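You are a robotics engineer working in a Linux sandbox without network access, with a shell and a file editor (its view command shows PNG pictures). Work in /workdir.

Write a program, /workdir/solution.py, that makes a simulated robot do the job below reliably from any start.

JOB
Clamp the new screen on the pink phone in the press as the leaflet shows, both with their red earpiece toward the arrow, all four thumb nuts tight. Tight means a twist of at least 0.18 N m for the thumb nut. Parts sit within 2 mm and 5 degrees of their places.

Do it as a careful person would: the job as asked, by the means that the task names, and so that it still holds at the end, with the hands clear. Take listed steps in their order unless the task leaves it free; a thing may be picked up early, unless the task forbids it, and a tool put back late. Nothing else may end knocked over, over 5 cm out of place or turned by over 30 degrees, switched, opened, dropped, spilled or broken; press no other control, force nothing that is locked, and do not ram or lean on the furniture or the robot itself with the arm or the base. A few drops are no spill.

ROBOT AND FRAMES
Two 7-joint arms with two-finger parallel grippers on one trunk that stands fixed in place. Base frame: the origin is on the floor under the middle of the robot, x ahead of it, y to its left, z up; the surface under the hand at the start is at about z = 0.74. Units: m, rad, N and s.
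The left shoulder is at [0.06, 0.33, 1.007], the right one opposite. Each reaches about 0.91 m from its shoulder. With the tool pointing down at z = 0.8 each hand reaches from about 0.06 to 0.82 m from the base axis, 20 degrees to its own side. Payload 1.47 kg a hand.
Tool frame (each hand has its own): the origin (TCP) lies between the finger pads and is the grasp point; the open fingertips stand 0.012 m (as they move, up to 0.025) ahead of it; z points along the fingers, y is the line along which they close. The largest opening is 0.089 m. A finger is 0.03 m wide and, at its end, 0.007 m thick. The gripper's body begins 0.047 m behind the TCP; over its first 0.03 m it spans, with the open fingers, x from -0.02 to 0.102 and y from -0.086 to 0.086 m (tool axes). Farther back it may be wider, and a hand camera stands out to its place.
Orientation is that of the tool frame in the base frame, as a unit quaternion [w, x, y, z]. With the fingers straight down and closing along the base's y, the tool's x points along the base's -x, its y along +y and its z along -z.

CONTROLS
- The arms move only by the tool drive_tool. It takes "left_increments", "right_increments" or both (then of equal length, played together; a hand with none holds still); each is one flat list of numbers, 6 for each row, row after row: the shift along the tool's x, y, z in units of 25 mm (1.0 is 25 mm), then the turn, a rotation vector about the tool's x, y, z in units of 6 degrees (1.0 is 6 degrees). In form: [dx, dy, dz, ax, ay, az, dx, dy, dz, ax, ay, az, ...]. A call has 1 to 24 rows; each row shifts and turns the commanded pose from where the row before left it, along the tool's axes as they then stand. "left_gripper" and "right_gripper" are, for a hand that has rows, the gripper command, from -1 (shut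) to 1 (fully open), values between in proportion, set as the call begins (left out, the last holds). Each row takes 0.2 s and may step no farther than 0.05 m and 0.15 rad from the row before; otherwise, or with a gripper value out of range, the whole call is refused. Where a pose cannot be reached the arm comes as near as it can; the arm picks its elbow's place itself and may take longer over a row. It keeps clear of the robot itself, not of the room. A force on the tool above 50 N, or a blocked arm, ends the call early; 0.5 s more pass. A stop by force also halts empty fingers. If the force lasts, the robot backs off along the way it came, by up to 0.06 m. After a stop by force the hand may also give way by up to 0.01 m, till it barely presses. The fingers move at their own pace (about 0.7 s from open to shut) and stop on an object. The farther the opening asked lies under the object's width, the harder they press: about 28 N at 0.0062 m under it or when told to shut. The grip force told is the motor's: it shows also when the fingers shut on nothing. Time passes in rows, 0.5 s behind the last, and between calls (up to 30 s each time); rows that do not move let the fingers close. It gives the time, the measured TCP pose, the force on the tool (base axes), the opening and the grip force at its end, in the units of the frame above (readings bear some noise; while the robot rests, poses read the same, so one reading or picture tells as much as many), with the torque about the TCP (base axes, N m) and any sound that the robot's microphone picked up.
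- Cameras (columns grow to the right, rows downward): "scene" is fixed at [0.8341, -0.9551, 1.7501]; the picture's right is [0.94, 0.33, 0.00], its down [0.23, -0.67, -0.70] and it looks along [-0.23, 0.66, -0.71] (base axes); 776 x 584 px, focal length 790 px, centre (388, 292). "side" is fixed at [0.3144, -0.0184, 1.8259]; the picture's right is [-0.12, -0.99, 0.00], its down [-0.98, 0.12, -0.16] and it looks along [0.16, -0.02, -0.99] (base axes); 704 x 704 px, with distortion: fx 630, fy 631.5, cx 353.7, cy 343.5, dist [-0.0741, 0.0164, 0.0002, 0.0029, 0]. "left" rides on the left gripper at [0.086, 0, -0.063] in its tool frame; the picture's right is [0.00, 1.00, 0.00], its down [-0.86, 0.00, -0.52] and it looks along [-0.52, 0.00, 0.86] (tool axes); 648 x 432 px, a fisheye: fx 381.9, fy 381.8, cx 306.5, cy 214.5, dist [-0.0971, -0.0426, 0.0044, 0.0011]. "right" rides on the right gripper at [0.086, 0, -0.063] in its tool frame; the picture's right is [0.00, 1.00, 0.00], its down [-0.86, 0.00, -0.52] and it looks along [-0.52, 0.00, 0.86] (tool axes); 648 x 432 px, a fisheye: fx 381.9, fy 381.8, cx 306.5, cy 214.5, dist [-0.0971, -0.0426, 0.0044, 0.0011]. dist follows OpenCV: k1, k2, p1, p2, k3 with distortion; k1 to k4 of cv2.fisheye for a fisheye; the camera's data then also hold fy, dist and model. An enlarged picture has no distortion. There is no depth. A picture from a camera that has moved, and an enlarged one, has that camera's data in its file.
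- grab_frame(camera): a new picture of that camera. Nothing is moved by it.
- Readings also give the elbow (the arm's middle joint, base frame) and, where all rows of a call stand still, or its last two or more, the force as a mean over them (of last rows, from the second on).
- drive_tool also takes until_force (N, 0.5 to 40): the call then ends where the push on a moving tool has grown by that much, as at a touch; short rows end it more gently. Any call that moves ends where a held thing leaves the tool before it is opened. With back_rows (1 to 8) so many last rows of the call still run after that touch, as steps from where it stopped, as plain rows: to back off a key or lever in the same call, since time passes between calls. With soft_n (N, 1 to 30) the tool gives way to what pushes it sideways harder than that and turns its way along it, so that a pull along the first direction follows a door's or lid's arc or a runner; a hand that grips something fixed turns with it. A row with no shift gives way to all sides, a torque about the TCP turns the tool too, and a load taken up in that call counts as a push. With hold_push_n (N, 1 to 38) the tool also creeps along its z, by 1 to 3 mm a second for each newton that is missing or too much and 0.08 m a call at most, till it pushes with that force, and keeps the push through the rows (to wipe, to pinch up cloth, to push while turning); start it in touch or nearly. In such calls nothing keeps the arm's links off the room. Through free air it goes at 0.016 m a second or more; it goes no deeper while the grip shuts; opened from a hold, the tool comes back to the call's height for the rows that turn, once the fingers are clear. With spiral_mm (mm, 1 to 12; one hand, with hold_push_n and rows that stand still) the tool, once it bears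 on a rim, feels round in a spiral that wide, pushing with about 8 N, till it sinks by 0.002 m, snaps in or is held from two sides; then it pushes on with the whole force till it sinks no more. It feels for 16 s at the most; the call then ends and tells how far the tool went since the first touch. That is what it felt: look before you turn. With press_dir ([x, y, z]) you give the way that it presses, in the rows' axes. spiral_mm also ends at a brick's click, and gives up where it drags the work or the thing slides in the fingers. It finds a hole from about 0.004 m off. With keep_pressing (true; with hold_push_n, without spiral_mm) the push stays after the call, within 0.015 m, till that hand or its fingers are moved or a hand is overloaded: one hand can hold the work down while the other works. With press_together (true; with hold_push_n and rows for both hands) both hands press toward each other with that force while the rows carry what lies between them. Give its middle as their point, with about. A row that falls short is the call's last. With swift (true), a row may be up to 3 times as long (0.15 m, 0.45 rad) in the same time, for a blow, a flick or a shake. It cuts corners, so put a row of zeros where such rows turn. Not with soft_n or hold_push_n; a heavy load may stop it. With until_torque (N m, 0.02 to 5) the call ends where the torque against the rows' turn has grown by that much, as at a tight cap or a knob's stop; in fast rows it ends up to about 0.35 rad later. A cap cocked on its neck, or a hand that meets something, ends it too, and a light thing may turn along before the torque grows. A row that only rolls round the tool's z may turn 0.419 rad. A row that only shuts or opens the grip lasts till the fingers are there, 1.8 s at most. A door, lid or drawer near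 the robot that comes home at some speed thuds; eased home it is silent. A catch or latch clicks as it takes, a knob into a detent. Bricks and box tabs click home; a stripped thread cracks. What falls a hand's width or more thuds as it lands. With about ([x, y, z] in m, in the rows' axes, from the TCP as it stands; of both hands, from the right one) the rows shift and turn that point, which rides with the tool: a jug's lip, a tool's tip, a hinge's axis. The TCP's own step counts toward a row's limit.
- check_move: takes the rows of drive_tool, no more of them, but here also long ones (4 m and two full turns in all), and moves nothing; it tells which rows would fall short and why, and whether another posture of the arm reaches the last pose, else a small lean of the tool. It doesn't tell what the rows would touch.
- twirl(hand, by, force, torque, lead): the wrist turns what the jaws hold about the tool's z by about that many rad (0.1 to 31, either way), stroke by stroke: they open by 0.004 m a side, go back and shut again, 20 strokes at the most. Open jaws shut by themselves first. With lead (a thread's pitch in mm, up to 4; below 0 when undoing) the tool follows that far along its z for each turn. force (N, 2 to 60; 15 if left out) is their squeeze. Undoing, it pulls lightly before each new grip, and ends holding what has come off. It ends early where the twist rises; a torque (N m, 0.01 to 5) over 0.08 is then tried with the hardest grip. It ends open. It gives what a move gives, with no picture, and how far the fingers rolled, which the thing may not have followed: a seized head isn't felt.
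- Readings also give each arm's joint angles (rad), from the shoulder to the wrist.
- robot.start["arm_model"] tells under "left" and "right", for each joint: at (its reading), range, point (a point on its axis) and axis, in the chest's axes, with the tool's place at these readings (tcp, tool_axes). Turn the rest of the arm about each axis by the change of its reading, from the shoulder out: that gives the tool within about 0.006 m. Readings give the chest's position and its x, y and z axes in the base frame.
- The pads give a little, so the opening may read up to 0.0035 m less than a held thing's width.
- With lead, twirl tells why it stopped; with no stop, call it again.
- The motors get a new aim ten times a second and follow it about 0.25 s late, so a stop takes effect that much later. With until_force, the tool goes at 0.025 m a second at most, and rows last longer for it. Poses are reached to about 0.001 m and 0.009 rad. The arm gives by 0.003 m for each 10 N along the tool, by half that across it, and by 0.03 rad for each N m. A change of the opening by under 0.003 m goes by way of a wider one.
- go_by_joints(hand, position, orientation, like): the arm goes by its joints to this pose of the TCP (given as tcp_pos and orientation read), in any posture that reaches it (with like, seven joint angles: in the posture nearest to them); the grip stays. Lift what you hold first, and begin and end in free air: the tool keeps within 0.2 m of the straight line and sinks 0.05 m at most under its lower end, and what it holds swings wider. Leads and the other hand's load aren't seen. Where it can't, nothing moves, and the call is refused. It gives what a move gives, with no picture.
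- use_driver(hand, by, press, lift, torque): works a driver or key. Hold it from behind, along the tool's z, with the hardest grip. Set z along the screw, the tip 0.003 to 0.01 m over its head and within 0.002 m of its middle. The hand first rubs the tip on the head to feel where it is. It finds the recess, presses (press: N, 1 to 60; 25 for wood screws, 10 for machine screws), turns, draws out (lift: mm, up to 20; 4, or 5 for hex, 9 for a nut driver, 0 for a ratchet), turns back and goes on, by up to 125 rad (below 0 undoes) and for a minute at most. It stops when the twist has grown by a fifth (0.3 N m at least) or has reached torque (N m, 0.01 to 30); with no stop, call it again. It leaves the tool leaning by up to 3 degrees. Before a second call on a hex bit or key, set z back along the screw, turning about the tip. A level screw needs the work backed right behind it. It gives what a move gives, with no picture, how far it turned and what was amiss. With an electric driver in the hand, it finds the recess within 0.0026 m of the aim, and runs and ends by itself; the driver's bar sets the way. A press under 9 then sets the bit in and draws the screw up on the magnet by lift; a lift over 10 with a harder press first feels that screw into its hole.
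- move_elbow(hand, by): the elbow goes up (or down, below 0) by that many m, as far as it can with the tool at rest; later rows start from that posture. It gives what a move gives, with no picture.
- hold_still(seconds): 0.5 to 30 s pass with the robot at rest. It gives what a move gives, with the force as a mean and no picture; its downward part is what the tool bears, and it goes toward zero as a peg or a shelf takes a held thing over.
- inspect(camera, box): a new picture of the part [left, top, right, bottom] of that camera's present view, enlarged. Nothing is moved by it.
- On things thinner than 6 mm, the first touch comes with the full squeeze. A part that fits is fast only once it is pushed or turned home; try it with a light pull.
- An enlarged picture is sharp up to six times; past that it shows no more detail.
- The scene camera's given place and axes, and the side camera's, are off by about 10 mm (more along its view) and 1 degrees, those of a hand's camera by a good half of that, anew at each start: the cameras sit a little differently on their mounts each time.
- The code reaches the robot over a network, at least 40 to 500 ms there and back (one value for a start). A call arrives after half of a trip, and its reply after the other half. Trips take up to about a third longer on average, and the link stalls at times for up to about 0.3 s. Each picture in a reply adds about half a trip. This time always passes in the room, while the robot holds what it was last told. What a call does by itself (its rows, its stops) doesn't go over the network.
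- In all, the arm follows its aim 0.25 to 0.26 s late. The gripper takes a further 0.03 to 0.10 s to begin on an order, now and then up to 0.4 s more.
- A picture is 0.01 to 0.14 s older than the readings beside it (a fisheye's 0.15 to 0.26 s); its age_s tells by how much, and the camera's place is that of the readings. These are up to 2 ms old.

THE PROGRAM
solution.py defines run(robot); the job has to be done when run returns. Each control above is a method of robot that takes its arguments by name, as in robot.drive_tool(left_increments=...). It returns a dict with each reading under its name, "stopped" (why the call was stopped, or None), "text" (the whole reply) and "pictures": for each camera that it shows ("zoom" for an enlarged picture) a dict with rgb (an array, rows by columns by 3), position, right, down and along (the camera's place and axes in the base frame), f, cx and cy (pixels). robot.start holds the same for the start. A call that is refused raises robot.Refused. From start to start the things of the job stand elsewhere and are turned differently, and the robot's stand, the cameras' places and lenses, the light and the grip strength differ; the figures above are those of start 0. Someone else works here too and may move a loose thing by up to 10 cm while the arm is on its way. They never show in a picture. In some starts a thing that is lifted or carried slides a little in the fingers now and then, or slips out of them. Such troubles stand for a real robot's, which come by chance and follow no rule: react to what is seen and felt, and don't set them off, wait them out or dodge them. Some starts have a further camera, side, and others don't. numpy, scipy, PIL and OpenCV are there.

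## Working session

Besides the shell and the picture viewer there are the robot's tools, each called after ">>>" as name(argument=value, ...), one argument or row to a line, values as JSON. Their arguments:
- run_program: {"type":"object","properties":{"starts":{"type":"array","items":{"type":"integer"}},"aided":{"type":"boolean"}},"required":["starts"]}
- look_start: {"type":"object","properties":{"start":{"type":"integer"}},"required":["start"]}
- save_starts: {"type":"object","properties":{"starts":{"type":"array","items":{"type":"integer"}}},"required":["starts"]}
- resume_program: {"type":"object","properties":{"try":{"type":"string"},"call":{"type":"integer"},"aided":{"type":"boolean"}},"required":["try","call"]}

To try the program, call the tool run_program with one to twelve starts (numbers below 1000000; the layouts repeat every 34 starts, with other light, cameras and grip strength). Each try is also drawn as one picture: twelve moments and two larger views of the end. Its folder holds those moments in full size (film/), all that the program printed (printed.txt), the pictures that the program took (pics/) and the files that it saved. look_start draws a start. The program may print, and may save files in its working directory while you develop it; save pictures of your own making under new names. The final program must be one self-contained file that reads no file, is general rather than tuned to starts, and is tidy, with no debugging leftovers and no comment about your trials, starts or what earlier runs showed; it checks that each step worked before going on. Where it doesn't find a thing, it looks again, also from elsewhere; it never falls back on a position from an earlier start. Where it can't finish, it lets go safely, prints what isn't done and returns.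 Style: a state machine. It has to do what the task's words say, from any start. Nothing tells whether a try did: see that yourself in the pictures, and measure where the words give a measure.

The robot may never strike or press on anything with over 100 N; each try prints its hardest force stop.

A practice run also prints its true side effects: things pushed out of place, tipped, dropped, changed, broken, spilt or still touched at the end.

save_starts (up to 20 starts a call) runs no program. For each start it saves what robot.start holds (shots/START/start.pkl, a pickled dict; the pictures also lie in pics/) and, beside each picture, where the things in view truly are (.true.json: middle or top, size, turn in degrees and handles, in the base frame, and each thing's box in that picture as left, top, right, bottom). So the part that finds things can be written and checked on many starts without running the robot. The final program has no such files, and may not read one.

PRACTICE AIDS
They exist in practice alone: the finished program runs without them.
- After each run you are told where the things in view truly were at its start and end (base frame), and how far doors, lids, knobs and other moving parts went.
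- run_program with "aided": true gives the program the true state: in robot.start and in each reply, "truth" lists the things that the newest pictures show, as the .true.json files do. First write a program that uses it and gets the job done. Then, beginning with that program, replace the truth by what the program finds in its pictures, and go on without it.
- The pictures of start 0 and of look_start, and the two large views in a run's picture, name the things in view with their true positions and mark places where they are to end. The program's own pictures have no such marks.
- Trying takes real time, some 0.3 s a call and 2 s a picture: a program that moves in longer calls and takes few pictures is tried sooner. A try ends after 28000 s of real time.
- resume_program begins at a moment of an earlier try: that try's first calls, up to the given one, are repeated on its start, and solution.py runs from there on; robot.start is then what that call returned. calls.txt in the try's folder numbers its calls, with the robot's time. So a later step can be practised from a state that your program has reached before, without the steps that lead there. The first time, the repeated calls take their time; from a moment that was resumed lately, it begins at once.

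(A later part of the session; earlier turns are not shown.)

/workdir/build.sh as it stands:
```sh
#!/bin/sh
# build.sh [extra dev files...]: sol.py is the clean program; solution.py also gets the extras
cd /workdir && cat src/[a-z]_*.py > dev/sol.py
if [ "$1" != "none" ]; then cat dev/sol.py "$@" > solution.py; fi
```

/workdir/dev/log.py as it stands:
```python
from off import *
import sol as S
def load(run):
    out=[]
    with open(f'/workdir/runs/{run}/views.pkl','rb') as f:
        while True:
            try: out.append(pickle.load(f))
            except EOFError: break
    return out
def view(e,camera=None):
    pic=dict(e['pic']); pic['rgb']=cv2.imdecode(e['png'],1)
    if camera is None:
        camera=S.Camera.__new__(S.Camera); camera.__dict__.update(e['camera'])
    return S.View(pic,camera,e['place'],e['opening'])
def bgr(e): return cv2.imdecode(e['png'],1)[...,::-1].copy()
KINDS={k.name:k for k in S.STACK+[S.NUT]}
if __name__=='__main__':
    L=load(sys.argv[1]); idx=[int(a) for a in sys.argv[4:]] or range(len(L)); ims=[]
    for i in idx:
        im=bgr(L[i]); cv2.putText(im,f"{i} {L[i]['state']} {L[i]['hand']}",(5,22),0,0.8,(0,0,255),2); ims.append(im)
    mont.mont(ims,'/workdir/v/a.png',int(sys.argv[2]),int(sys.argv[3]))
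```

View /workdir/runs/023_start81/film.png

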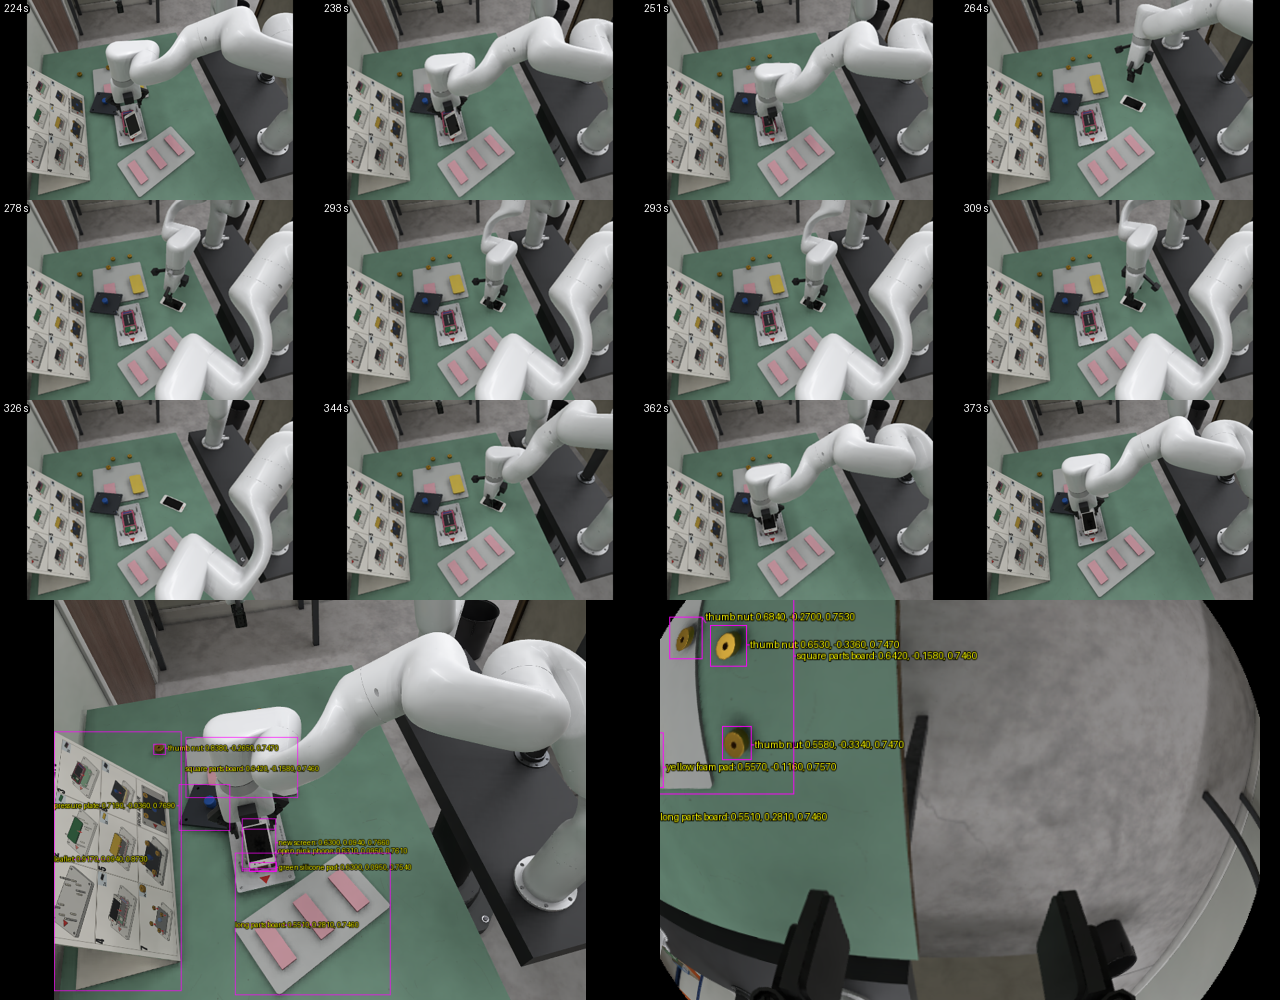

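```bash
cd /workdir; cp -r src src_v6; ./build.sh dev/hooks.py; awk 'length>100' dev/sol.py | wc -l
```

```text
0
```

>>> run_program(
  starts=[68,70,71,75,76,78,79,80,82,84,102,103],
  aided=true,
)

```text
start 68: the program ran to its end; ended at 1747 s after 615 calls; force stops 0; side effects: none; picture: runs/024_start68/film.png
truly, at the start (base frame, m): green silicone pad middle [0.545, 0.295, 0.755], turned -82.0 degrees; open pink phone middle [0.636, 0.311, 0.757], turned -76.0 degrees; new screen middle [0.455, 0.28, 0.754], turned -82.0 degrees; yellow foam pad middle [0.515, -0.185, 0.757], turned -88.0 degrees; pressure plate middle [0.639, -0.378, 0.761], turned -162.0 degrees; thumb nut middle [0.373, -0.244, 0.747], turned 63.0 degrees; thumb nut middle [0.424, 0.089, 0.747], turned 87.0 degrees; thumb nut middle [0.848, -0.223, 0.747], turned -32.0 degrees; thumb nut middle [0.441, 0.036, 0.747], turned -156.0 degrees; long parts board middle [0.545, 0.295, 0.746], turned -80.0 degrees; square parts board middle [0.6, -0.225, 0.746], turned -90.0 degrees
truly, at the end (base frame, m): green silicone pad middle [0.58, 0.045, 0.754], turned -90.0 degrees; open pink phone middle [0.58, 0.045, 0.761], turned -90.0 degrees; new screen middle [0.58, 0.045, 0.766], turned -90.0 degrees; yellow foam pad middle [0.58, 0.045, 0.772], turned -90.0 degrees; pressure plate middle [0.581, 0.045, 0.793], turned -90.0 degrees; thumb nut middle [0.536, 0.097, 0.791], turned 94.0 degrees; thumb nut middle [0.624, 0.097, 0.791], turned 110.0 degrees; thumb nut middle [0.536, -0.007, 0.791], turned 87.0 degrees; thumb nut middle [0.624, -0.007, 0.791], turned -130.0 degrees; earpiece middle [0.564, 0.678, 0.756], turned -91.0 degrees; headphone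 jack middle [0.502, 0.678, 0.756], turned -91.0 degrees; fingerprint reader middle [0.626, 0.678, 0.755], turned -92.0 degrees; selfie camera middle [0.688, 0.678, 0.756], turned -91.0 degrees; long parts board middle [0.545, 0.295, 0.746], turned -80.0 degrees; narrow parts board middle [0.595, 0.74, 0.746], turned -90.0 degrees; square parts board middle [0.6, -0.225, 0.746], turned -90.0 degrees
GRASP: the thumb nut has been moved
thumb nut 1 holds 0.27 N m
thumb nut 2 holds 0.29 N m
thumb nut 3 holds 0.30 N m
thumb nut 4 holds 0.27 N m
the screen is clamped
real 1522s calls 615

start 70: the program ran to its end; ended at 1420 s after 587 calls; force stops 0; side effects: none; picture: runs/024_start70/film.png
truly, at the start (base frame, m): green silicone pad middle [0.569, 0.324, 0.755], turned -62.0 degrees; open pink phone middle [0.649, 0.37, 0.757], turned -56.0 degrees; new screen middle [0.489, 0.278, 0.754], turned -62.0 degrees; yellow foam pad middle [0.565, -0.135, 0.757], turned -88.0 degrees; pressure plate middle [0.8, -0.198, 0.764], turned -172.0 degrees; thumb nut middle [0.807, -0.374, 0.747], turned -144.0 degrees; thumb nut middle [0.565, -0.239, 0.753], turned -173.0 degrees; thumb nut middle [0.436, -0.116, 0.747], turned 72.0 degrees; thumb nut middle [0.448, -0.284, 0.747], turned 36.0 degrees; square parts board middle [0.65, -0.175, 0.746], turned -90.0 degrees; long parts board middle [0.569, 0.324, 0.746], turned -60.0 degrees
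truly, at the end (base frame, m): green silicone pad middle [0.63, 0.095, 0.754], turned -90.0 degrees; open pink phone middle [0.63, 0.095, 0.761], turned -90.0 degrees; new screen middle [0.63, 0.095, 0.766], turned -90.0 degrees; yellow foam pad middle [0.63, 0.094, 0.772], turned -90.0 degrees; pressure plate middle [0.631, 0.094, 0.793], turned -90.0 degrees; thumb nut middle [0.674, 0.043, 0.791], turned -60.0 degrees; thumb nut middle [0.586, 0.147, 0.791], turned -113.0 degrees; thumb nut middle [0.674, 0.147, 0.791], turned 74.0 degrees; thumb nut middle [0.586, 0.043, 0.791], turned 65.0 degrees; headphone jack middle [0.552, 0.728, 0.756], turned -91.0 degrees; long parts board middle [0.569, 0.324, 0.746], turned -60.0 degrees; earpiece middle [0.614, 0.728, 0.756], turned -91.0 degrees; fingerprint reader middle [0.676, 0.728, 0.755], turned -92.0 degrees; selfie camera middle [0.738, 0.728, 0.756], turned -91.0 degrees; narrow parts board middle [0.645, 0.79, 0.746], turned -90.0 degrees; square parts board middle [0.65, -0.175, 0.746], turned -90.0 degrees
thumb nut 1 holds 0.31 N m
thumb nut 2 holds 0.29 N m
thumb nut 3 holds 0.39 N m
thumb nut 4 holds 0.34 N m
the screen is clamped
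real 1317s calls 587

start 71: the program ran to its end; ended at 1565 s after 543 calls; force stops 0; side effects: none; picture: runs/024_start71/film.png
truly, at the start (base frame, m): green silicone pad middle [0.556, 0.259, 0.755], turned -120.0 degrees; open pink phone middle [0.637, 0.215, 0.757], turned -114.0 degrees; new screen middle [0.475, 0.302, 0.754], turned -120.0 degrees; yellow foam pad middle [0.576, -0.225, 0.757], turned -87.0 degrees; pressure plate middle [0.77, -0.363, 0.763], turned -95.0 degrees; thumb nut middle [0.587, -0.131, 0.748], turned 32.0 degrees; thumb nut middle [0.475, -0.152, 0.747], turned -23.0 degrees; thumb nut middle [0.484, -0.224, 0.747], turned 166.0 degrees; thumb nut middle [0.419, -0.334, 0.747], turned -35.0 degrees; long parts board middle [0.556, 0.259, 0.746], turned -118.0 degrees; square parts board middle [0.661, -0.263, 0.746], turned -89.0 degrees
truly, at the end (base frame, m): green silicone pad middle [0.63, -0.005, 0.754], turned 90.0 degrees; open pink phone middle [0.63, -0.005, 0.761], turned -90.0 degrees; new screen middle [0.63, -0.005, 0.766], turned -90.0 degrees; yellow foam pad middle [0.63, -0.005, 0.772], turned -90.0 degrees; pressure plate middle [0.63, -0.005, 0.793], turned -90.0 degrees; thumb nut middle [0.586, 0.047, 0.791], turned 79.0 degrees; thumb nut middle [0.674, 0.047, 0.791], turned 53.0 degrees; thumb nut middle [0.674, -0.057, 0.791], turned -134.0 degrees; thumb nut middle [0.586, -0.057, 0.791], turned 49.0 degrees; headphone jack middle [0.552, 0.628, 0.756], turned -91.0 degrees; earpiece middle [0.614, 0.628, 0.756], turned -91.0 degrees; fingerprint reader middle [0.676, 0.628, 0.755], turned -92.0 degrees; narrow parts board middle [0.645, 0.69, 0.746], turned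 -90.0 degrees; selfie camera middle [0.738, 0.628, 0.756], turned -91.0 degrees; long parts board middle [0.556, 0.259, 0.746], turned -118.0 degrees; square parts board middle [0.661, -0.263, 0.746], turned -89.0 degrees
thumb nut 1 holds 0.37 N m
thumb nut 2 holds 0.38 N m
thumb nut 3 holds 0.28 N m
thumb nut 4 holds 0.30 N m
the screen is clamped
real 1417s calls 543

start 75: the program ran to its end; ended at 1634 s after 593 calls; force stops 0; side effects: none; picture: runs/024_start75/film.png
truly, at the start (base frame, m): green silicone pad middle [0.643, 0.371, 0.755], turned -82.0 degrees; open pink phone middle [0.734, 0.386, 0.757], turned -77.0 degrees; new screen middle [0.552, 0.356, 0.754], turned -82.0 degrees; yellow foam pad middle [0.587, -0.073, 0.757], turned -79.0 degrees; pressure plate middle [0.624, -0.216, 0.763], turned -170.0 degrees; thumb nut middle [0.56, 0.122, 0.747], turned 26.0 degrees; thumb nut middle [0.781, -0.262, 0.747], turned 7.0 degrees; thumb nut middle [0.744, -0.15, 0.753], turned -53.0 degrees; thumb nut middle [0.697, -0.346, 0.747], turned -178.0 degrees; long parts board middle [0.643, 0.371, 0.746], turned -81.0 degrees
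truly, at the end (base frame, m): green silicone pad middle [0.681, 0.145, 0.754], turned -90.0 degrees; open pink phone middle [0.681, 0.145, 0.761], turned -90.0 degrees; new screen middle [0.68, 0.145, 0.766], turned -90.0 degrees; yellow foam pad middle [0.68, 0.145, 0.772], turned -90.0 degrees; pressure plate middle [0.68, 0.144, 0.793], turned 90.0 degrees; thumb nut middle [0.724, 0.197, 0.791], turned 103.0 degrees; thumb nut middle [0.636, 0.197, 0.791], turned 26.0 degrees; thumb nut middle [0.724, 0.093, 0.791], turned 10.0 degrees; thumb nut middle [0.636, 0.093, 0.791], turned -89.0 degrees; long parts board middle [0.643, 0.371, 0.746], turned -81.0 degrees; fingerprint reader middle [0.726, 0.778, 0.755], turned -92.0 degrees; selfie camera middle [0.788, 0.778, 0.756], turned -91.0 degrees; narrow parts board middle [0.695, 0.84, 0.746], turned -90.0 degrees
START_NUT: the nut has not caught its thread
thumb nut 1 holds 0.30 N m
thumb nut 2 holds 0.28 N m
thumb nut 3 holds 0.30 N m
thumb nut 4 holds 0.32 N m
the screen is clamped
real 1438s calls 593

start 76: the program ran to its end; ended at 1611 s after 568 calls; force stops 0; side effects: none; picture: runs/024_start76/film.png
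truly, at the start (base frame, m): green silicone pad middle [0.61, 0.274, 0.755], turned -90.0 degrees; open pink phone middle [0.701, 0.277, 0.757], turned -85.0 degrees; new screen middle [0.518, 0.272, 0.754], turned -90.0 degrees; yellow foam pad middle [0.515, -0.185, 0.757], turned -88.0 degrees; pressure plate middle [0.693, -0.065, 0.766], turned -83.0 degrees; thumb nut middle [0.529, -0.386, 0.747], turned 74.0 degrees; thumb nut middle [0.791, -0.213, 0.747], turned -106.0 degrees; thumb nut middle [0.857, -0.236, 0.747], turned 174.0 degrees; thumb nut middle [0.565, -0.066, 0.75], turned -159.0 degrees; long parts board middle [0.61, 0.274, 0.746], turned -89.0 degrees; square parts board middle [0.6, -0.225, 0.746], turned -90.0 degrees
truly, at the end (base frame, m): green silicone pad middle [0.58, 0.045, 0.754], turned -90.0 degrees; open pink phone middle [0.58, 0.045, 0.761], turned -90.0 degrees; new screen middle [0.58, 0.045, 0.766], turned -90.0 degrees; yellow foam pad middle [0.58, 0.045, 0.772], turned -90.0 degrees; pressure plate middle [0.58, 0.045, 0.793], turned -90.0 degrees; thumb nut middle [0.536, -0.007, 0.791], turned 163.0 degrees; thumb nut middle [0.624, 0.097, 0.791], turned -177.0 degrees; thumb nut middle [0.624, -0.007, 0.791], turned -142.0 degrees; thumb nut middle [0.536, 0.097, 0.791], turned -29.0 degrees; narrow parts board middle [0.595, 0.74, 0.746], turned -90.0 degrees; long parts board middle [0.61, 0.274, 0.746], turned -89.0 degrees; square parts board middle [0.6, -0.225, 0.746], turned -90.0 degrees
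GRASP: the thumb nut is not in the fingers
thumb nut 1 holds 0.28 N m
thumb nut 2 holds 0.37 N m
thumb nut 3 holds 0.37 N m
thumb nut 4 holds 0.40 N m
the screen is clamped
real 1429s calls 568

start 78: the program ran to its end; ended at 1772 s after 632 calls; force stops 0; side effects: none; picture: runs/024_start78/film.png
truly, at the start (base frame, m): green silicone pad middle [0.551, 0.354, 0.755], turned -93.0 degrees; open pink phone middle [0.643, 0.352, 0.757], turned -87.0 degrees; new screen middle [0.459, 0.356, 0.754], turned -93.0 degrees; yellow foam pad middle [0.498, -0.136, 0.757], turned -85.0 degrees; pressure plate middle [0.616, -0.055, 0.766], turned -5.0 degrees; thumb nut middle [0.527, -0.252, 0.753], turned 145.0 degrees; thumb nut middle [0.41, 0.134, 0.747], turned -106.0 degrees; thumb nut middle [0.689, 0.119, 0.747], turned -28.0 degrees; thumb nut middle [0.779, -0.097, 0.747], turned 82.0 degrees; square parts board middle [0.585, -0.171, 0.746], turned -87.0 degrees; long parts board middle [0.551, 0.354, 0.746], turned -91.0 degrees
truly, at the end (base frame, m): green silicone pad middle [0.58, 0.145, 0.754], turned 90.0 degrees; open pink phone middle [0.58, 0.145, 0.761], turned -90.0 degrees; new screen middle [0.58, 0.145, 0.766], turned -90.0 degrees; yellow foam pad middle [0.58, 0.145, 0.772], turned -90.0 degrees; pressure plate middle [0.581, 0.145, 0.793], turned 90.0 degrees; thumb nut middle [0.536, 0.197, 0.791], turned -73.0 degrees; thumb nut middle [0.624, 0.093, 0.791], turned -153.0 degrees; thumb nut middle [0.536, 0.093, 0.791], turned 0.0 degrees; thumb nut middle [0.624, 0.197, 0.791], turned 130.0 degrees; long parts board middle [0.551, 0.354, 0.746], turned -91.0 degrees; narrow parts board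 middle [0.595, 0.84, 0.746], turned -90.0 degrees; square parts board middle [0.585, -0.171, 0.746], turned -87.0 degrees; leaflet middle [0.868, 0.227, 0.873], turned -90.0 degrees
GRASP: the new screen is not in the fingers
SEAT: the thumb nut is not in the fingers
APPROACH: the thumb nut is no longer there
APPROACH: the thumb nut is no longer there
thumb nut 1 holds 0.36 N m
thumb nut 2 holds 0.36 N m
thumb nut 3 holds 0.33 N m
thumb nut 4 holds 0.32 N m
the screen is clamped
real 1554s calls 632

start 79: the program ran to its end; ended at 1548 s after 581 calls; force stops 0; side effects: none; picture: runs/024_start79/film.png
truly, at the start (base frame, m): green silicone pad middle [0.633, 0.307, 0.755], turned -92.0 degrees; open pink phone middle [0.725, 0.306, 0.757], turned -87.0 degrees; new screen middle [0.541, 0.308, 0.754], turned -92.0 degrees; yellow foam pad middle [0.565, -0.135, 0.757], turned -88.0 degrees; pressure plate middle [0.726, -0.055, 0.769], turned -119.0 degrees; thumb nut middle [0.431, -0.13, 0.747], turned -67.0 degrees; thumb nut middle [0.756, -0.218, 0.753], turned -161.0 degrees; thumb nut middle [0.841, -0.212, 0.747], turned -97.0 degrees; thumb nut middle [0.583, -0.311, 0.751], turned -60.0 degrees; long parts board middle [0.633, 0.307, 0.746], turned -91.0 degrees
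truly, at the end (base frame, m): green silicone pad middle [0.63, 0.095, 0.754], turned -90.0 degrees; open pink phone middle [0.63, 0.094, 0.761], turned -90.0 degrees; new screen middle [0.63, 0.095, 0.766], turned -90.0 degrees; yellow foam pad middle [0.63, 0.095, 0.772], turned -90.0 degrees; pressure plate middle [0.63, 0.095, 0.793], turned -90.0 degrees; thumb nut middle [0.586, 0.043, 0.791], turned -33.0 degrees; thumb nut middle [0.674, 0.043, 0.791], turned -96.0 degrees; thumb nut middle [0.674, 0.147, 0.791], turned -60.0 degrees; thumb nut middle [0.586, 0.147, 0.791], turned 52.0 degrees; headphone jack middle [0.552, 0.728, 0.756], turned -91.0 degrees; earpiece middle [0.614, 0.728, 0.756], turned -91.0 degrees; fingerprint reader middle [0.676, 0.728, 0.755], turned -92.0 degrees; long parts board middle [0.633, 0.307, 0.746], turned -91.0 degrees; selfie camera middle [0.738, 0.728, 0.756], turned -91.0 degrees; narrow parts board middle [0.645, 0.79, 0.746], turned -90.0 degrees; square parts board middle [0.65, -0.175, 0.746], turned -90.0 degrees
thumb nut 1 holds 0.37 N m
thumb nut 2 holds 0.30 N m
thumb nut 3 holds 0.40 N m
thumb nut 4 holds 0.37 N m
the screen is clamped
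real 1393s calls 581

start 80: the program ran to its end; ended at 1561 s after 520 calls; force stops 0; side effects: none; picture: runs/024_start80/film.png
truly, at the start (base frame, m): green silicone pad middle [0.523, 0.354, 0.755], turned -90.0 degrees; open pink phone middle [0.615, 0.357, 0.757], turned -85.0 degrees; new screen middle [0.431, 0.352, 0.754], turned -90.0 degrees; yellow foam pad middle [0.555, -0.165, 0.757], turned -94.0 degrees; pressure plate middle [0.523, -0.366, 0.761], turned 5.0 degrees; thumb nut middle [0.66, -0.287, 0.753], turned -78.0 degrees; thumb nut middle [0.542, 0.079, 0.747], turned -142.0 degrees; thumb nut middle [0.522, -0.003, 0.747], turned 81.0 degrees; thumb nut middle [0.651, -0.044, 0.747], turned -86.0 degrees; long parts board middle [0.523, 0.354, 0.746], turned -88.0 degrees; leaflet middle [0.83, 0.217, 0.873], turned -90.0 degrees; square parts board middle [0.635, -0.214, 0.746], turned -96.0 degrees
truly, at the end (base frame, m): green silicone pad middle [0.631, 0.094, 0.754], turned 90.0 degrees; open pink phone middle [0.63, 0.095, 0.761], turned -90.0 degrees; new screen middle [0.63, 0.095, 0.766], turned -90.0 degrees; yellow foam pad middle [0.63, 0.095, 0.772], turned -90.0 degrees; pressure plate middle [0.63, 0.095, 0.793], turned -90.0 degrees; thumb nut middle [0.586, 0.043, 0.791], turned 19.0 degrees; thumb nut middle [0.674, 0.043, 0.791], turned -121.0 degrees; thumb nut middle [0.674, 0.147, 0.791], turned 110.0 degrees; thumb nut middle [0.586, 0.147, 0.791], turned -48.0 degrees; long parts board middle [0.523, 0.354, 0.746], turned -88.0 degrees; headphone jack middle [0.552, 0.728, 0.756], turned -91.0 degrees; earpiece middle [0.614, 0.728, 0.756], turned -91.0 degrees; fingerprint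 reader middle [0.676, 0.728, 0.755], turned -92.0 degrees; selfie camera middle [0.738, 0.728, 0.756], turned -91.0 degrees; narrow parts board middle [0.645, 0.79, 0.746], turned -90.0 degrees; square parts board middle [0.635, -0.214, 0.746], turned -96.0 degrees
thumb nut 1 holds 0.39 N m
thumb nut 2 holds 0.32 N m
thumb nut 3 holds 0.36 N m
thumb nut 4 holds 0.35 N m
the screen is clamped
real 1367s calls 520

start 82: the program ran to its end; ended at 1417 s after 534 calls; force stops 0; side effects: none; picture: runs/024_start82/film.png
truly, at the start (base frame, m): green silicone pad middle [0.637, 0.381, 0.755], turned -93.0 degrees; open pink phone middle [0.729, 0.378, 0.757], turned -88.0 degrees; new screen middle [0.545, 0.383, 0.754], turned -93.0 degrees; yellow foam pad middle [0.583, -0.092, 0.757], turned -94.0 degrees; pressure plate middle [0.719, -0.107, 0.77], turned -93.0 degrees; thumb nut middle [0.441, -0.042, 0.747], turned -49.0 degrees; thumb nut middle [0.774, 0.057, 0.747], turned 175.0 degrees; thumb nut middle [0.495, -0.205, 0.747], turned -24.0 degrees; thumb nut middle [0.631, 0.021, 0.747], turned 121.0 degrees; long parts board middle [0.637, 0.381, 0.746], turned -92.0 degrees; square parts board middle [0.663, -0.141, 0.746], turned -96.0 degrees
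truly, at the end (base frame, m): green silicone pad middle [0.63, 0.145, 0.754], turned 90.0 degrees; open pink phone middle [0.63, 0.145, 0.761], turned -90.0 degrees; new screen middle [0.63, 0.145, 0.766], turned -90.0 degrees; yellow foam pad middle [0.631, 0.145, 0.772], turned -90.0 degrees; pressure plate middle [0.631, 0.145, 0.793], turned -90.0 degrees; thumb nut middle [0.674, 0.197, 0.791], turned 38.0 degrees; thumb nut middle [0.674, 0.093, 0.791], turned -157.0 degrees; thumb nut middle [0.586, 0.197, 0.791], turned 36.0 degrees; thumb nut middle [0.586, 0.093, 0.791], turned 139.0 degrees; long parts board middle [0.637, 0.381, 0.746], turned -92.0 degrees; earpiece middle [0.614, 0.778, 0.756], turned -91.0 degrees; fingerprint reader middle [0.676, 0.778, 0.755], turned -92.0 degrees; selfie camera middle [0.738, 0.778, 0.756], turned -91.0 degrees; narrow parts board middle [0.645, 0.84, 0.746], turned -90.0 degrees; square parts board middle [0.663, -0.141, 0.746], turned -96.0 degrees
GRASP: the thumb nut has been moved
thumb nut 1 holds 0.34 N m
thumb nut 2 holds 0.28 N m
thumb nut 3 holds 0.35 N m
thumb nut 4 holds 0.30 N m
the screen is clamped
real 1287s calls 534

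start 84: the program ran to its end; ended at 1415 s after 582 calls; force stops 0; side effects: none; picture: runs/024_start84/film.png
truly, at the start (base frame, m): green silicone pad middle [0.623, 0.351, 0.755], turned -78.0 degrees; open pink phone middle [0.713, 0.372, 0.757], turned -72.0 degrees; new screen middle [0.534, 0.329, 0.754], turned -78.0 degrees; yellow foam pad middle [0.544, -0.126, 0.757], turned -77.0 degrees; pressure plate middle [0.698, -0.093, 0.77], turned 100.0 degrees; thumb nut middle [0.652, -0.384, 0.747], turned -41.0 degrees; thumb nut middle [0.738, -0.356, 0.747], turned -11.0 degrees; thumb nut middle [0.808, 0.101, 0.747], turned 4.0 degrees; thumb nut middle [0.613, -0.164, 0.753], turned 12.0 degrees; long parts board middle [0.623, 0.351, 0.746], turned -76.0 degrees; leaflet middle [0.952, 0.138, 0.873], turned -88.0 degrees; square parts board middle [0.635, -0.151, 0.746], turned -80.0 degrees
truly, at the end (base frame, m): green silicone pad middle [0.68, 0.095, 0.754], turned -90.0 degrees; open pink phone middle [0.68, 0.095, 0.761], turned -90.0 degrees; new screen middle [0.679, 0.095, 0.766], turned -90.0 degrees; yellow foam pad middle [0.68, 0.095, 0.772], turned -90.0 degrees; pressure plate middle [0.68, 0.094, 0.793], turned 90.0 degrees; thumb nut middle [0.724, 0.043, 0.791], turned 31.0 degrees; thumb nut middle [0.636, 0.147, 0.791], turned 65.0 degrees; thumb nut middle [0.724, 0.147, 0.791], turned 49.0 degrees; thumb nut middle [0.636, 0.043, 0.791], turned 32.0 degrees; long parts board middle [0.623, 0.351, 0.746], turned -76.0 degrees; headphone jack middle [0.602, 0.728, 0.756], turned -91.0 degrees; narrow parts board middle [0.695, 0.79, 0.746], turned -90.0 degrees; square parts board middle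 [0.635, -0.151, 0.746], turned -80.0 degrees
thumb nut 1 holds 0.37 N m
thumb nut 2 holds 0.34 N m
thumb nut 3 holds 0.39 N m
thumb nut 4 holds 0.31 N m
the screen is clamped
real 1299s calls 582

start 102: the program ran to its end; ended at 1362 s after 534 calls; force stops 0; side effects: none; picture: runs/024_start102/film.png
truly, at the start (base frame, m): green silicone pad middle [0.545, 0.295, 0.755], turned -82.0 degrees; open pink phone middle [0.636, 0.311, 0.757], turned -76.0 degrees; new screen middle [0.455, 0.28, 0.754], turned -82.0 degrees; yellow foam pad middle [0.515, -0.185, 0.757], turned -88.0 degrees; pressure plate middle [0.639, -0.378, 0.761], turned -162.0 degrees; thumb nut middle [0.373, -0.244, 0.747], turned 63.0 degrees; thumb nut middle [0.424, 0.089, 0.747], turned 87.0 degrees; thumb nut middle [0.848, -0.223, 0.747], turned -32.0 degrees; thumb nut middle [0.441, 0.036, 0.747], turned -156.0 degrees; long parts board middle [0.545, 0.295, 0.746], turned -80.0 degrees; square parts board middle [0.6, -0.225, 0.746], turned -90.0 degrees
truly, at the end (base frame, m): green silicone pad middle [0.58, 0.045, 0.754], turned -90.0 degrees; open pink phone middle [0.58, 0.045, 0.761], turned -90.0 degrees; new screen middle [0.58, 0.045, 0.766], turned -90.0 degrees; yellow foam pad middle [0.581, 0.045, 0.772], turned -90.0 degrees; pressure plate middle [0.58, 0.044, 0.793], turned -90.0 degrees; thumb nut middle [0.536, 0.097, 0.791], turned 104.0 degrees; thumb nut middle [0.624, -0.007, 0.791], turned 114.0 degrees; thumb nut middle [0.536, -0.007, 0.791], turned 145.0 degrees; thumb nut middle [0.624, 0.097, 0.791], turned -139.0 degrees; earpiece middle [0.564, 0.678, 0.756], turned -91.0 degrees; headphone jack middle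 [0.502, 0.678, 0.756], turned -91.0 degrees; fingerprint reader middle [0.626, 0.678, 0.755], turned -92.0 degrees; selfie camera middle [0.688, 0.678, 0.756], turned -91.0 degrees; narrow parts board middle [0.595, 0.74, 0.746], turned -90.0 degrees; long parts board middle [0.545, 0.295, 0.746], turned -80.0 degrees; square parts board middle [0.6, -0.225, 0.746], turned -90.0 degrees
GRASP: the pressure plate has been moved
thumb nut 1 holds 0.30 N m
thumb nut 2 holds 0.38 N m
thumb nut 3 holds 0.30 N m
thumb nut 4 holds 0.35 N m
the screen is clamped
real 1216s calls 534

start 103: the program ran to its end; ended at 1430 s after 548 calls; force stops 0; side effects: none; picture: runs/024_start103/film.png
truly, at the start (base frame, m): green silicone pad middle [0.532, 0.27, 0.755], turned -91.0 degrees; open pink phone middle [0.624, 0.271, 0.757], turned -85.0 degrees; new screen middle [0.44, 0.269, 0.754], turned -91.0 degrees; yellow foam pad middle [0.515, -0.185, 0.757], turned -88.0 degrees; pressure plate middle [0.77, -0.262, 0.761], turned 21.0 degrees; thumb nut middle [0.501, 0.078, 0.747], turned 136.0 degrees; thumb nut middle [0.717, -0.093, 0.75], turned 61.0 degrees; thumb nut middle [0.552, -0.389, 0.747], turned 164.0 degrees; thumb nut middle [0.395, -0.053, 0.747], turned -86.0 degrees; long parts board middle [0.532, 0.27, 0.746], turned -89.0 degrees; square parts board middle [0.6, -0.225, 0.746], turned -90.0 degrees
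truly, at the end (base frame, m): green silicone pad middle [0.58, 0.045, 0.754], turned -90.0 degrees; open pink phone middle [0.58, 0.045, 0.761], turned -90.0 degrees; new screen middle [0.58, 0.045, 0.766], turned -90.0 degrees; yellow foam pad middle [0.58, 0.045, 0.772], turned -90.0 degrees; pressure plate middle [0.58, 0.045, 0.793], turned 91.0 degrees; thumb nut middle [0.536, 0.097, 0.791], turned 17.0 degrees; thumb nut middle [0.624, 0.097, 0.791], turned 94.0 degrees; thumb nut middle [0.624, -0.007, 0.791], turned -133.0 degrees; thumb nut middle [0.536, -0.007, 0.791], turned -51.0 degrees; earpiece middle [0.564, 0.678, 0.756], turned -91.0 degrees; headphone jack middle [0.502, 0.678, 0.756], turned -91.0 degrees; fingerprint reader middle [0.626, 0.678, 0.755], turned -92.0 degrees; selfie camera middle [0.688, 0.678, 0.756], turned -91.0 degrees; narrow parts board middle [0.595, 0.74, 0.746], turned -90.0 degrees; long parts board middle [0.532, 0.27, 0.746], turned -89.0 degrees; square parts board middle [0.6, -0.225, 0.746], turned -90.0 degrees
thumb nut 1 holds 0.32 N m
thumb nut 2 holds 0.29 N m
thumb nut 3 holds 0.30 N m
thumb nut 4 holds 0.33 N m
the screen is clamped
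real 1386s calls 548
```

```bash
cd /workdir; for s in 75:START_NUT: 76:GRASP: 78:GRASP: ; do n=${s%%:*}; k=${s#*:}; echo "=== $n"; grep -B14 -A12 "^$k" runs/024_start$n/trace.txt | cut -c1-230; done
```

```text
=== 75
   measure #69 [724.02  92.97 801.85] y81.9 t3.8 share 0.79 4s err [-0.27 -0.43 -0.67] truth y-15.0 t4 hold [-0.05  0.44 21.31] lean 20
   tool [718.   85.9 830.8] y53.3 t155.9 w 0.0239 j [0.372, 1.023, 0.281, 1.054, -0.101, 0.696, -0.391]
[c302 670s/664s] CARRY thumb nut right
   measure #70 [724.06  92.61 801.17] y86.3 t3.9 share 0.75 4s err [-0.35 -0.69 -1.35] truth y-15.0 t4 hold [-0.59  0.49 21.91] lean 20
[c304 678s/670s] SEAT thumb nut right
   measure #71 [723.87  93.25 803.06] y97.9 t0.9 share 0.85 1s err [-0.01 -0.74 -0.44] truth y-11.0 t0 hold [-0.49  0.47 21.77] lean 20
   settle 4 calls [-0.4   0.18  0.22] [ 1.15  0.54 -1.86] 
   measure #72 [724.14  93.1  793.25] y98.6 t0.5 share 0.80 4s err [ 0.12 -0.83 -0.25] truth y-19.0 t1 hold [-0.57  0.45 21.91] lean 21
      call 314 drive_tool {'until_force': 4} ['TOUCH'] [0.7192, 0.0873, 0.8191] F [0.7, 0.0, -0.3] T [0.06, 0.05, -0.02] w 0.0239
   lower gap -1.3 [724.24  92.21 788.69] y98.6 t0.4 tool [719.2  87.3 819.1] y49.3 t159.6 j [0.426, 1.091, 0.232, 0.923, -0.117, 0.803, -0.293]
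   tool [719.2  87.3 819.1] y49.3 t159.6 w 0.0239 j [0.426, 1.091, 0.232, 0.923, -0.117, 0.803, -0.293]
[c314 700s/690s] START_NUT thumb nut right
      call 315 drive_tool {'hold_push_n': 5} [] [0.7192, 0.0873, 0.8191] F [-2.3, -2.7, 2.6] T [0.02, 0.09, 0.01] w 0.0239
      call 316 drive_tool {'hold_push_n': 4} [] [0.7169, 0.0913, 0.8188] F [-3.5, -3.3, 2.8] T [-0.04, 0.08, 0.02] w 0.0239
START_NUT: the nut has not caught its thread
[c317 706s/695s] RECOVER thumb nut right
      call 318 drive_tool {'until_force': 15} ['TOUCH'] [0.717, 0.0913, 0.819] F [-1.1, -1.9, -4.3] T [-0.02, -0.01, -0.01] w 0.0239
[c322 711s/702s] FIND thumb nut right
   found [724.    94.   786.95] y0.0 t0.0
[c322 711s/702s] APPROACH thumb nut right
   measure #75 [723.38  92.67 788.73] y8.6 t0.6 share 0.89 1s err [-0.55 -0.31 -0.77] truth y-55.0 t0 
[c328 724s/718s] RUN_DOWN thumb nut left
   settle 2 calls [ 0.32 -0.34 -0.62] [ 1.02  5.91 -8.27] 
   settle 1 calls [-0.5  -0.26 -0.22] [-0.68 -3.94  1.58] 
      call 334 twirl {'by': 25.6784041784636, 'torque': 0.15} ['fingers rolled: 18.675', 'strokes: 7'] [0.7235, 0.0932, 0.8149] F [0.0, -0.6, 0.0] T [-0.03, -0.01, 0.05] w 0.0384
      call 335 twirl {'by': 7.003404178463601, 'torque': 0.15} ['fingers rolled: 6.999', 'strokes: 4'] [0.7242, 0.0932, 0.8142] F [0.2, 0.5, 0.4] T [-0.03, 0.01, 0.04] w 0.0376
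   tool [724.5  93.5 872.9] y-51.1 t179.4 w 0.0345 j [0.295, 1.042, 0.115, 0.724, -0.093, 1.382, -0.522]
=== 76
[c323 790s/826s] CHECK thumb nut right
   measure #74 [623.61  -6.76 784.7 ] y53.0 t2.7 share 0.90 2s err [-0.5  -0.09  0.19] truth y-165.0 t0 
the thumb nut is in place
   miss [ 0.06  0.72 -5.19] y23.2 t2.7
[c325 793s/827s] NEXT_PART thumb nut right
[c325 793s/827s] FIND thumb nut right
   found [568.   -70.   742.89] y0.0 t0.0
[c325 794s/827s] APPROACH thumb nut right
   measure #76 [564.28 -61.77 740.82] y-6.1 t26.1 share 0.84 6s err [-0.2   0.97 -2.44] truth y-159.0 t28 
   grasp left [566.81 -78.2  769.9 ] y-80.9 t173.9 lean -6 hold [-9.    0.   19.08] lean 20 stretch 0.595
[c331 813s/845s] GRASP thumb nut left
   settle 3 calls [-0.17  0.53  0.87] [-3.99  2.24  7.68] 
   settle 2 calls [-0.15  0.15  0.72] [ 1.78 -5.8  -2.62] 
      shut w 0.0238 F [0.3, 0.0, 0.6] T [0.02, 0.02, 0.03]
GRASP: the thumb nut is not in the fingers
[c341 827s/870s] RECOVER thumb nut left
[c345 831s/875s] FIND thumb nut left
   found [568.   -72.   742.89] y0.0 t0.0
[c345 831s/875s] APPROACH thumb nut left
   measure #80 [566.39 -67.48 740.46] y14.2 t2.8 share 0.79 5s err [-0.6   0.16  0.95] truth y-155.0 t0 
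   grasp right [568.14 -77.77 768.53] y-80.0 t177.0 lean -3 hold [-9.    0.   19.08] lean -3 stretch 0.488
[c351 846s/890s] GRASP thumb nut right
   settle 2 calls [0.68 0.15 0.67] [ 0.91  1.69 -1.69] 
   settle 2 calls [ 0.42 -0.37 -0.46] [-1.91  1.44 -1.62] 
      shut w 0.0248 F [0.4, -0.1, -0.4] T [-0.02, -0.02, 0.02]
   tool [568.6 -77.8 797.6] y-79.6 t176.9 w 0.0248 j [0.604, 0.536, -0.176, 1.836, 0.204, 0.771, 1.696]
[c360 858s/912s] CARRY thumb nut right
=== 78
   measure #38 [580.28 144.95 757.26] y90.1 t0.2 share 0.82 2s err [-0.73 -0.06  0.26] truth y-90.0 t0 
the pink phone is in place
   miss [ 0.04 -0.02  0.45] y0.1 t0.2
[c131 285s/260s] NEXT_PART pink phone left
[c131 285s/260s] FIND new screen left
   found [457.05 355.97 752.33] y86.8 t1.9
[c131 287s/260s] APPROACH new screen left
   measure #40 [459.02 356.4  752.98] y87.3 t0.1 share 0.55 9s err [0.02 0.4  0.48] truth y-93.0 t0 
   grasp left [459.   356.43 773.38] y87.3 t179.9 lean -0 hold [-0.   0.  18.9] lean -0 stretch 0.324
[c137 311s/275s] GRASP new screen left
   settle 1 calls [-0.17 -0.62 -0.08] [-1.16 -6.96  3.  ] 
   settle 1 calls [ 0.32 -0.22 -0.08] [3.24 0.01 1.61] 
      shut w 0.0581 F [-1.4, 0.6, -0.6] T [-0.02, 0.02, -0.03]
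      call 144 drive_tool {'until_force': 15} ['stopped in row 6 (left hand): the held thing left the tool; the commanded pose is now the measured one'] [0.459, 0.3567, 0.7967] F [-0.8, 0.7, 0.9] T [-0.01, 0.02, 0.02] w 0.0001
GRASP: the new screen is not in the fingers
[c144 325s/293s] RECOVER new screen left
[c148 329s/298s] FIND new screen left
   found [458.51 356.7  752.58] y86.8 t0.2
[c148 332s/298s] APPROACH new screen left
   measure #44 [458.63 356.35 753.06] y86.9 t0.2 share 0.52 5s err [-0.37  0.34  0.56] truth y-93.0 t0 
   grasp left [458.63 356.28 773.46] y-93.1 t179.8 lean -0 hold [-0.  -0.  18.9] lean 0 stretch 0.324
[c154 347s/312s] GRASP new screen left
   settle 2 calls [-0.31 -0.11 -0.16] [-1.33  0.99 -2.76] 
   settle 1 calls [-0.07  0.18  0.14] [ 0.06 -0.46  5.71] 
      shut w 0.0579 F [-0.3, -0.3, -0.3] T [-0.02, 0.03, -0.01]
   tool [459.1 356.6 798.9] y-92.8 t179.8 w 0.0579 j [0.67, 0.108, -0.723, 2.499, 0.129, 0.562, -1.778]
[c162 360s/330s] CARRY new screen left
```

```bash
cd /workdir; grep -A36 "^SEAT:" runs/024_start78/trace.txt | cut -c1-200; for n in 68 70 71 75 76 78 79 80 82 84 102 103; do echo -n "$n: "; grep -c SET_ASIDE runs/024_start$n/trace.txt; done
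```

```text
SEAT: the thumb nut is not in the fingers
[c392 986s/1081s] RECOVER thumb nut left
[c396 990s/1086s] FIND thumb nut left
   found [208.   504.   742.81] y0.0 t0.0
[c396 993s/1086s] APPROACH thumb nut left
   measure #92 [208.   504.   742.81] y0.0 t0.0 share 0.00 4s err [-328.    307.    -42.69] truth y119.0 t0 
APPROACH: the thumb nut is no longer there
[c401 1005s/1098s] RECOVER thumb nut left
[c405 1011s/1107s] FIND thumb nut left
   found [514.   212.   786.81] y0.0 t0.0
[c408 1018s/1116s] APPROACH thumb nut left
   measure #96 [514.   212.   786.81] y0.0 t0.0 share 0.00 4s err [-22.    15.     1.31] truth y119.0 t0 
APPROACH: the thumb nut is no longer there
[c414 1032s/1130s] RECOVER thumb nut left
[c417 1037s/1139s] FIND thumb nut left
   found [546.   226.   786.81] y0.0 t0.0
[c417 1037s/1139s] APPROACH thumb nut left
   measure #101 [697.25 124.72 755.34] y131.8 t87.0 share 0.89 6s err [ 1.56 -1.    3.73] truth y-44.0 t90 
   measure #103 [694.32 126.82 756.37] y129.6 t88.3 share 0.74 7s err [-1.65  1.38  4.59] truth y-44.0 t90 
   grasp left [702.77 140.78 774.31] y-135.8 t157.7 lean 20 hold [ 0.   -0.   19.08] lean -70 stretch 0.601
[c433 1077s/1177s] GRASP thumb nut left
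   settle 1 calls [ 0.4  -0.3   0.48] [-2.72 -5.34 -3.22] 
   settle 2 calls [ 0.01  0.47 -0.21] [ 4.06  4.46 -1.84] 
      shut w 0.0244 F [-0.7, -0.2, 0.0] T [0.01, 0.0, 0.01]
   tool [706.6 153.4 815.1] y-135.9 t158.0 w 0.0239 j [-0.147, 0.979, 0.504, 1.145, -0.037, 1.133, -2.161]
[c441 1089s/1200s] CARRY thumb nut left
   measure #105 [698.13 139.   793.25] y141.0 t90.8 share 0.92 1s err [-0.76 -0.51  1.14] truth y-43.0 t91 hold [-1.01  0.37 23.38] lean -71
[c443 1092s/1202s] SET_ASIDE thumb nut left
      call 445 drive_tool {'until_force': 4} ['TOUCH'] [0.4356, 0.1404, 0.7729] F [0.7, 0.0, -0.2] T [0.04, -0.03, -0.01] w 0.0239
   lower gap 0.0 [437.53 144.6  746.61] y88.0 t41.2 tool [435.6 140.4 772.9] y-119.8 t149.9 j [0.291, 0.316, 0.386, 2.32, -0.908, 0.853, -0.698]
      shut w 0.0338 F [-0.4, -0.4, -0.2] T [-0.01, -0.01, -0.02]
[c447 1100s/1214s] APPROACH thumb nut left
   measure #107 [437.84 144.   739.01] y22.6 t0.7 share 0.94 1s err [-0.1   0.06 -0.49] truth y-7.0 t0 
   grasp right [438.32 144.74 768.48] y50.0 t180.0 lean 0 hold [ 0.    0.   19.08] lean 0 stretch 0.531
[c454 1111s/1232s] GRASP thumb nut right
   settle 1 calls [ 0.23  0.22 -0.78] [1.81 0.84 2.76] 
   settle 2 calls [-0.31 -0.11  0.22] [-4.47  0.12 -1.71] 
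68: 1
70: 0
71: 0
75: 0
76: 0
78: 1
79: 0
80: 0
82: 0
84: 0
102: 0
103: 0
```

```bash
cd /workdir/dev; python3 log.py 024_start78 3 640 90 91 93 94 95 97 98 99 100; cat t_why.py
```

```text
from rig import *
from collections import Counter
run,upto=sys.argv[1],int(sys.argv[2])
J,L=job_at(run,upto); B=J.bench; kind=J.kind=S.NUT
v=view(L[upto],[a.camera for a in J.arms if a.hand==L[upto]['hand']][0])
guess=J.spot(J.views[-1]); guess=L[upto]['pose'] if guess is None else guess; J.arm.look_closely=lambda *a: v
pose,share=J.measure_lying(guess); print(pose[:3,3]*1000,np.degrees(S.tilt_of(pose)),share,'leaflet',B.leaflet[:3,3]*1000,yaw(B.leaflet))
without=B.covered_by(kind,pose,J.views[-1]); ob=S.Obstacles(B,without)
wide=kind.width+2*S.FINGER_ROOM; C=Counter(); rows=[]
for cost,tool in S.grips(kind,pose):
    if not any(a.reaches(tool) and a.reaches(S.backed(tool,S.HOVER/3)) for a in J.arms): C['reach']+=1; continue
    lift=max(0,0.5*MM-min(ob.finger_gap(tool,o) for o in (wide,kind.width))); t=S.raised(tool,lift)
    way=[S.backed(t,b) for b in np.linspace(0,S.HOVER,6)]
    lg=min(ob.leaflet_gap(s,wide) for s in way); fg=min(ob.finger_gap(s,wide) for s in way)
    bg=min((lambda p:(p[:,2]-S.look_up(ob.wide,p)).min())(S.apply(s,S.body_points(wide))) for s in way)
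    lim=kind.overlap*(1+abs(pose[2,2]))/2
    rows.append((min(lim-lift,lg-3*MM,fg,bg-4*MM),f'yaw {np.degrees(S.split(tool)[2]):.0f} slant {np.degrees(S.slant(tool)):.0f} lift {lift*1000:.1f}/{lim*1000:.1f} leaflet {lg*1000:.0f} finger {fg*1000:.1f} body {bg*1000:.0f} cost {cost:.1f}'))
print(C,len(rows))
for r in sorted(rows,reverse=True)[:14]: print(f'{r[0]*1000:.1f}',r[1])
c=np.round((pose[:2,3]-S.GRID_ORIGIN)/S.CELL).astype(int); w=70
sl=np.s_[max(0,c[1]-w):c[1]+w,max(0,c[0]-w):c[0]+w]
a=PAL[B.labels][sl]; h=np.clip((B.heights(without)-B.z)/0.06*255,0,255).astype(np.uint8)[sl]
f=lambda im: cv2.resize(np.ascontiguousarray(im.transpose(1,0,2)[::-1,::-1]),None,fx=5,fy=5,interpolation=0)
cv2.imwrite(f'/workdir/v/{sys.argv[3]}.png',np.hstack([f(a),f(cv2.applyColorMap(h,cv2.COLORMAP_JET))]))
```

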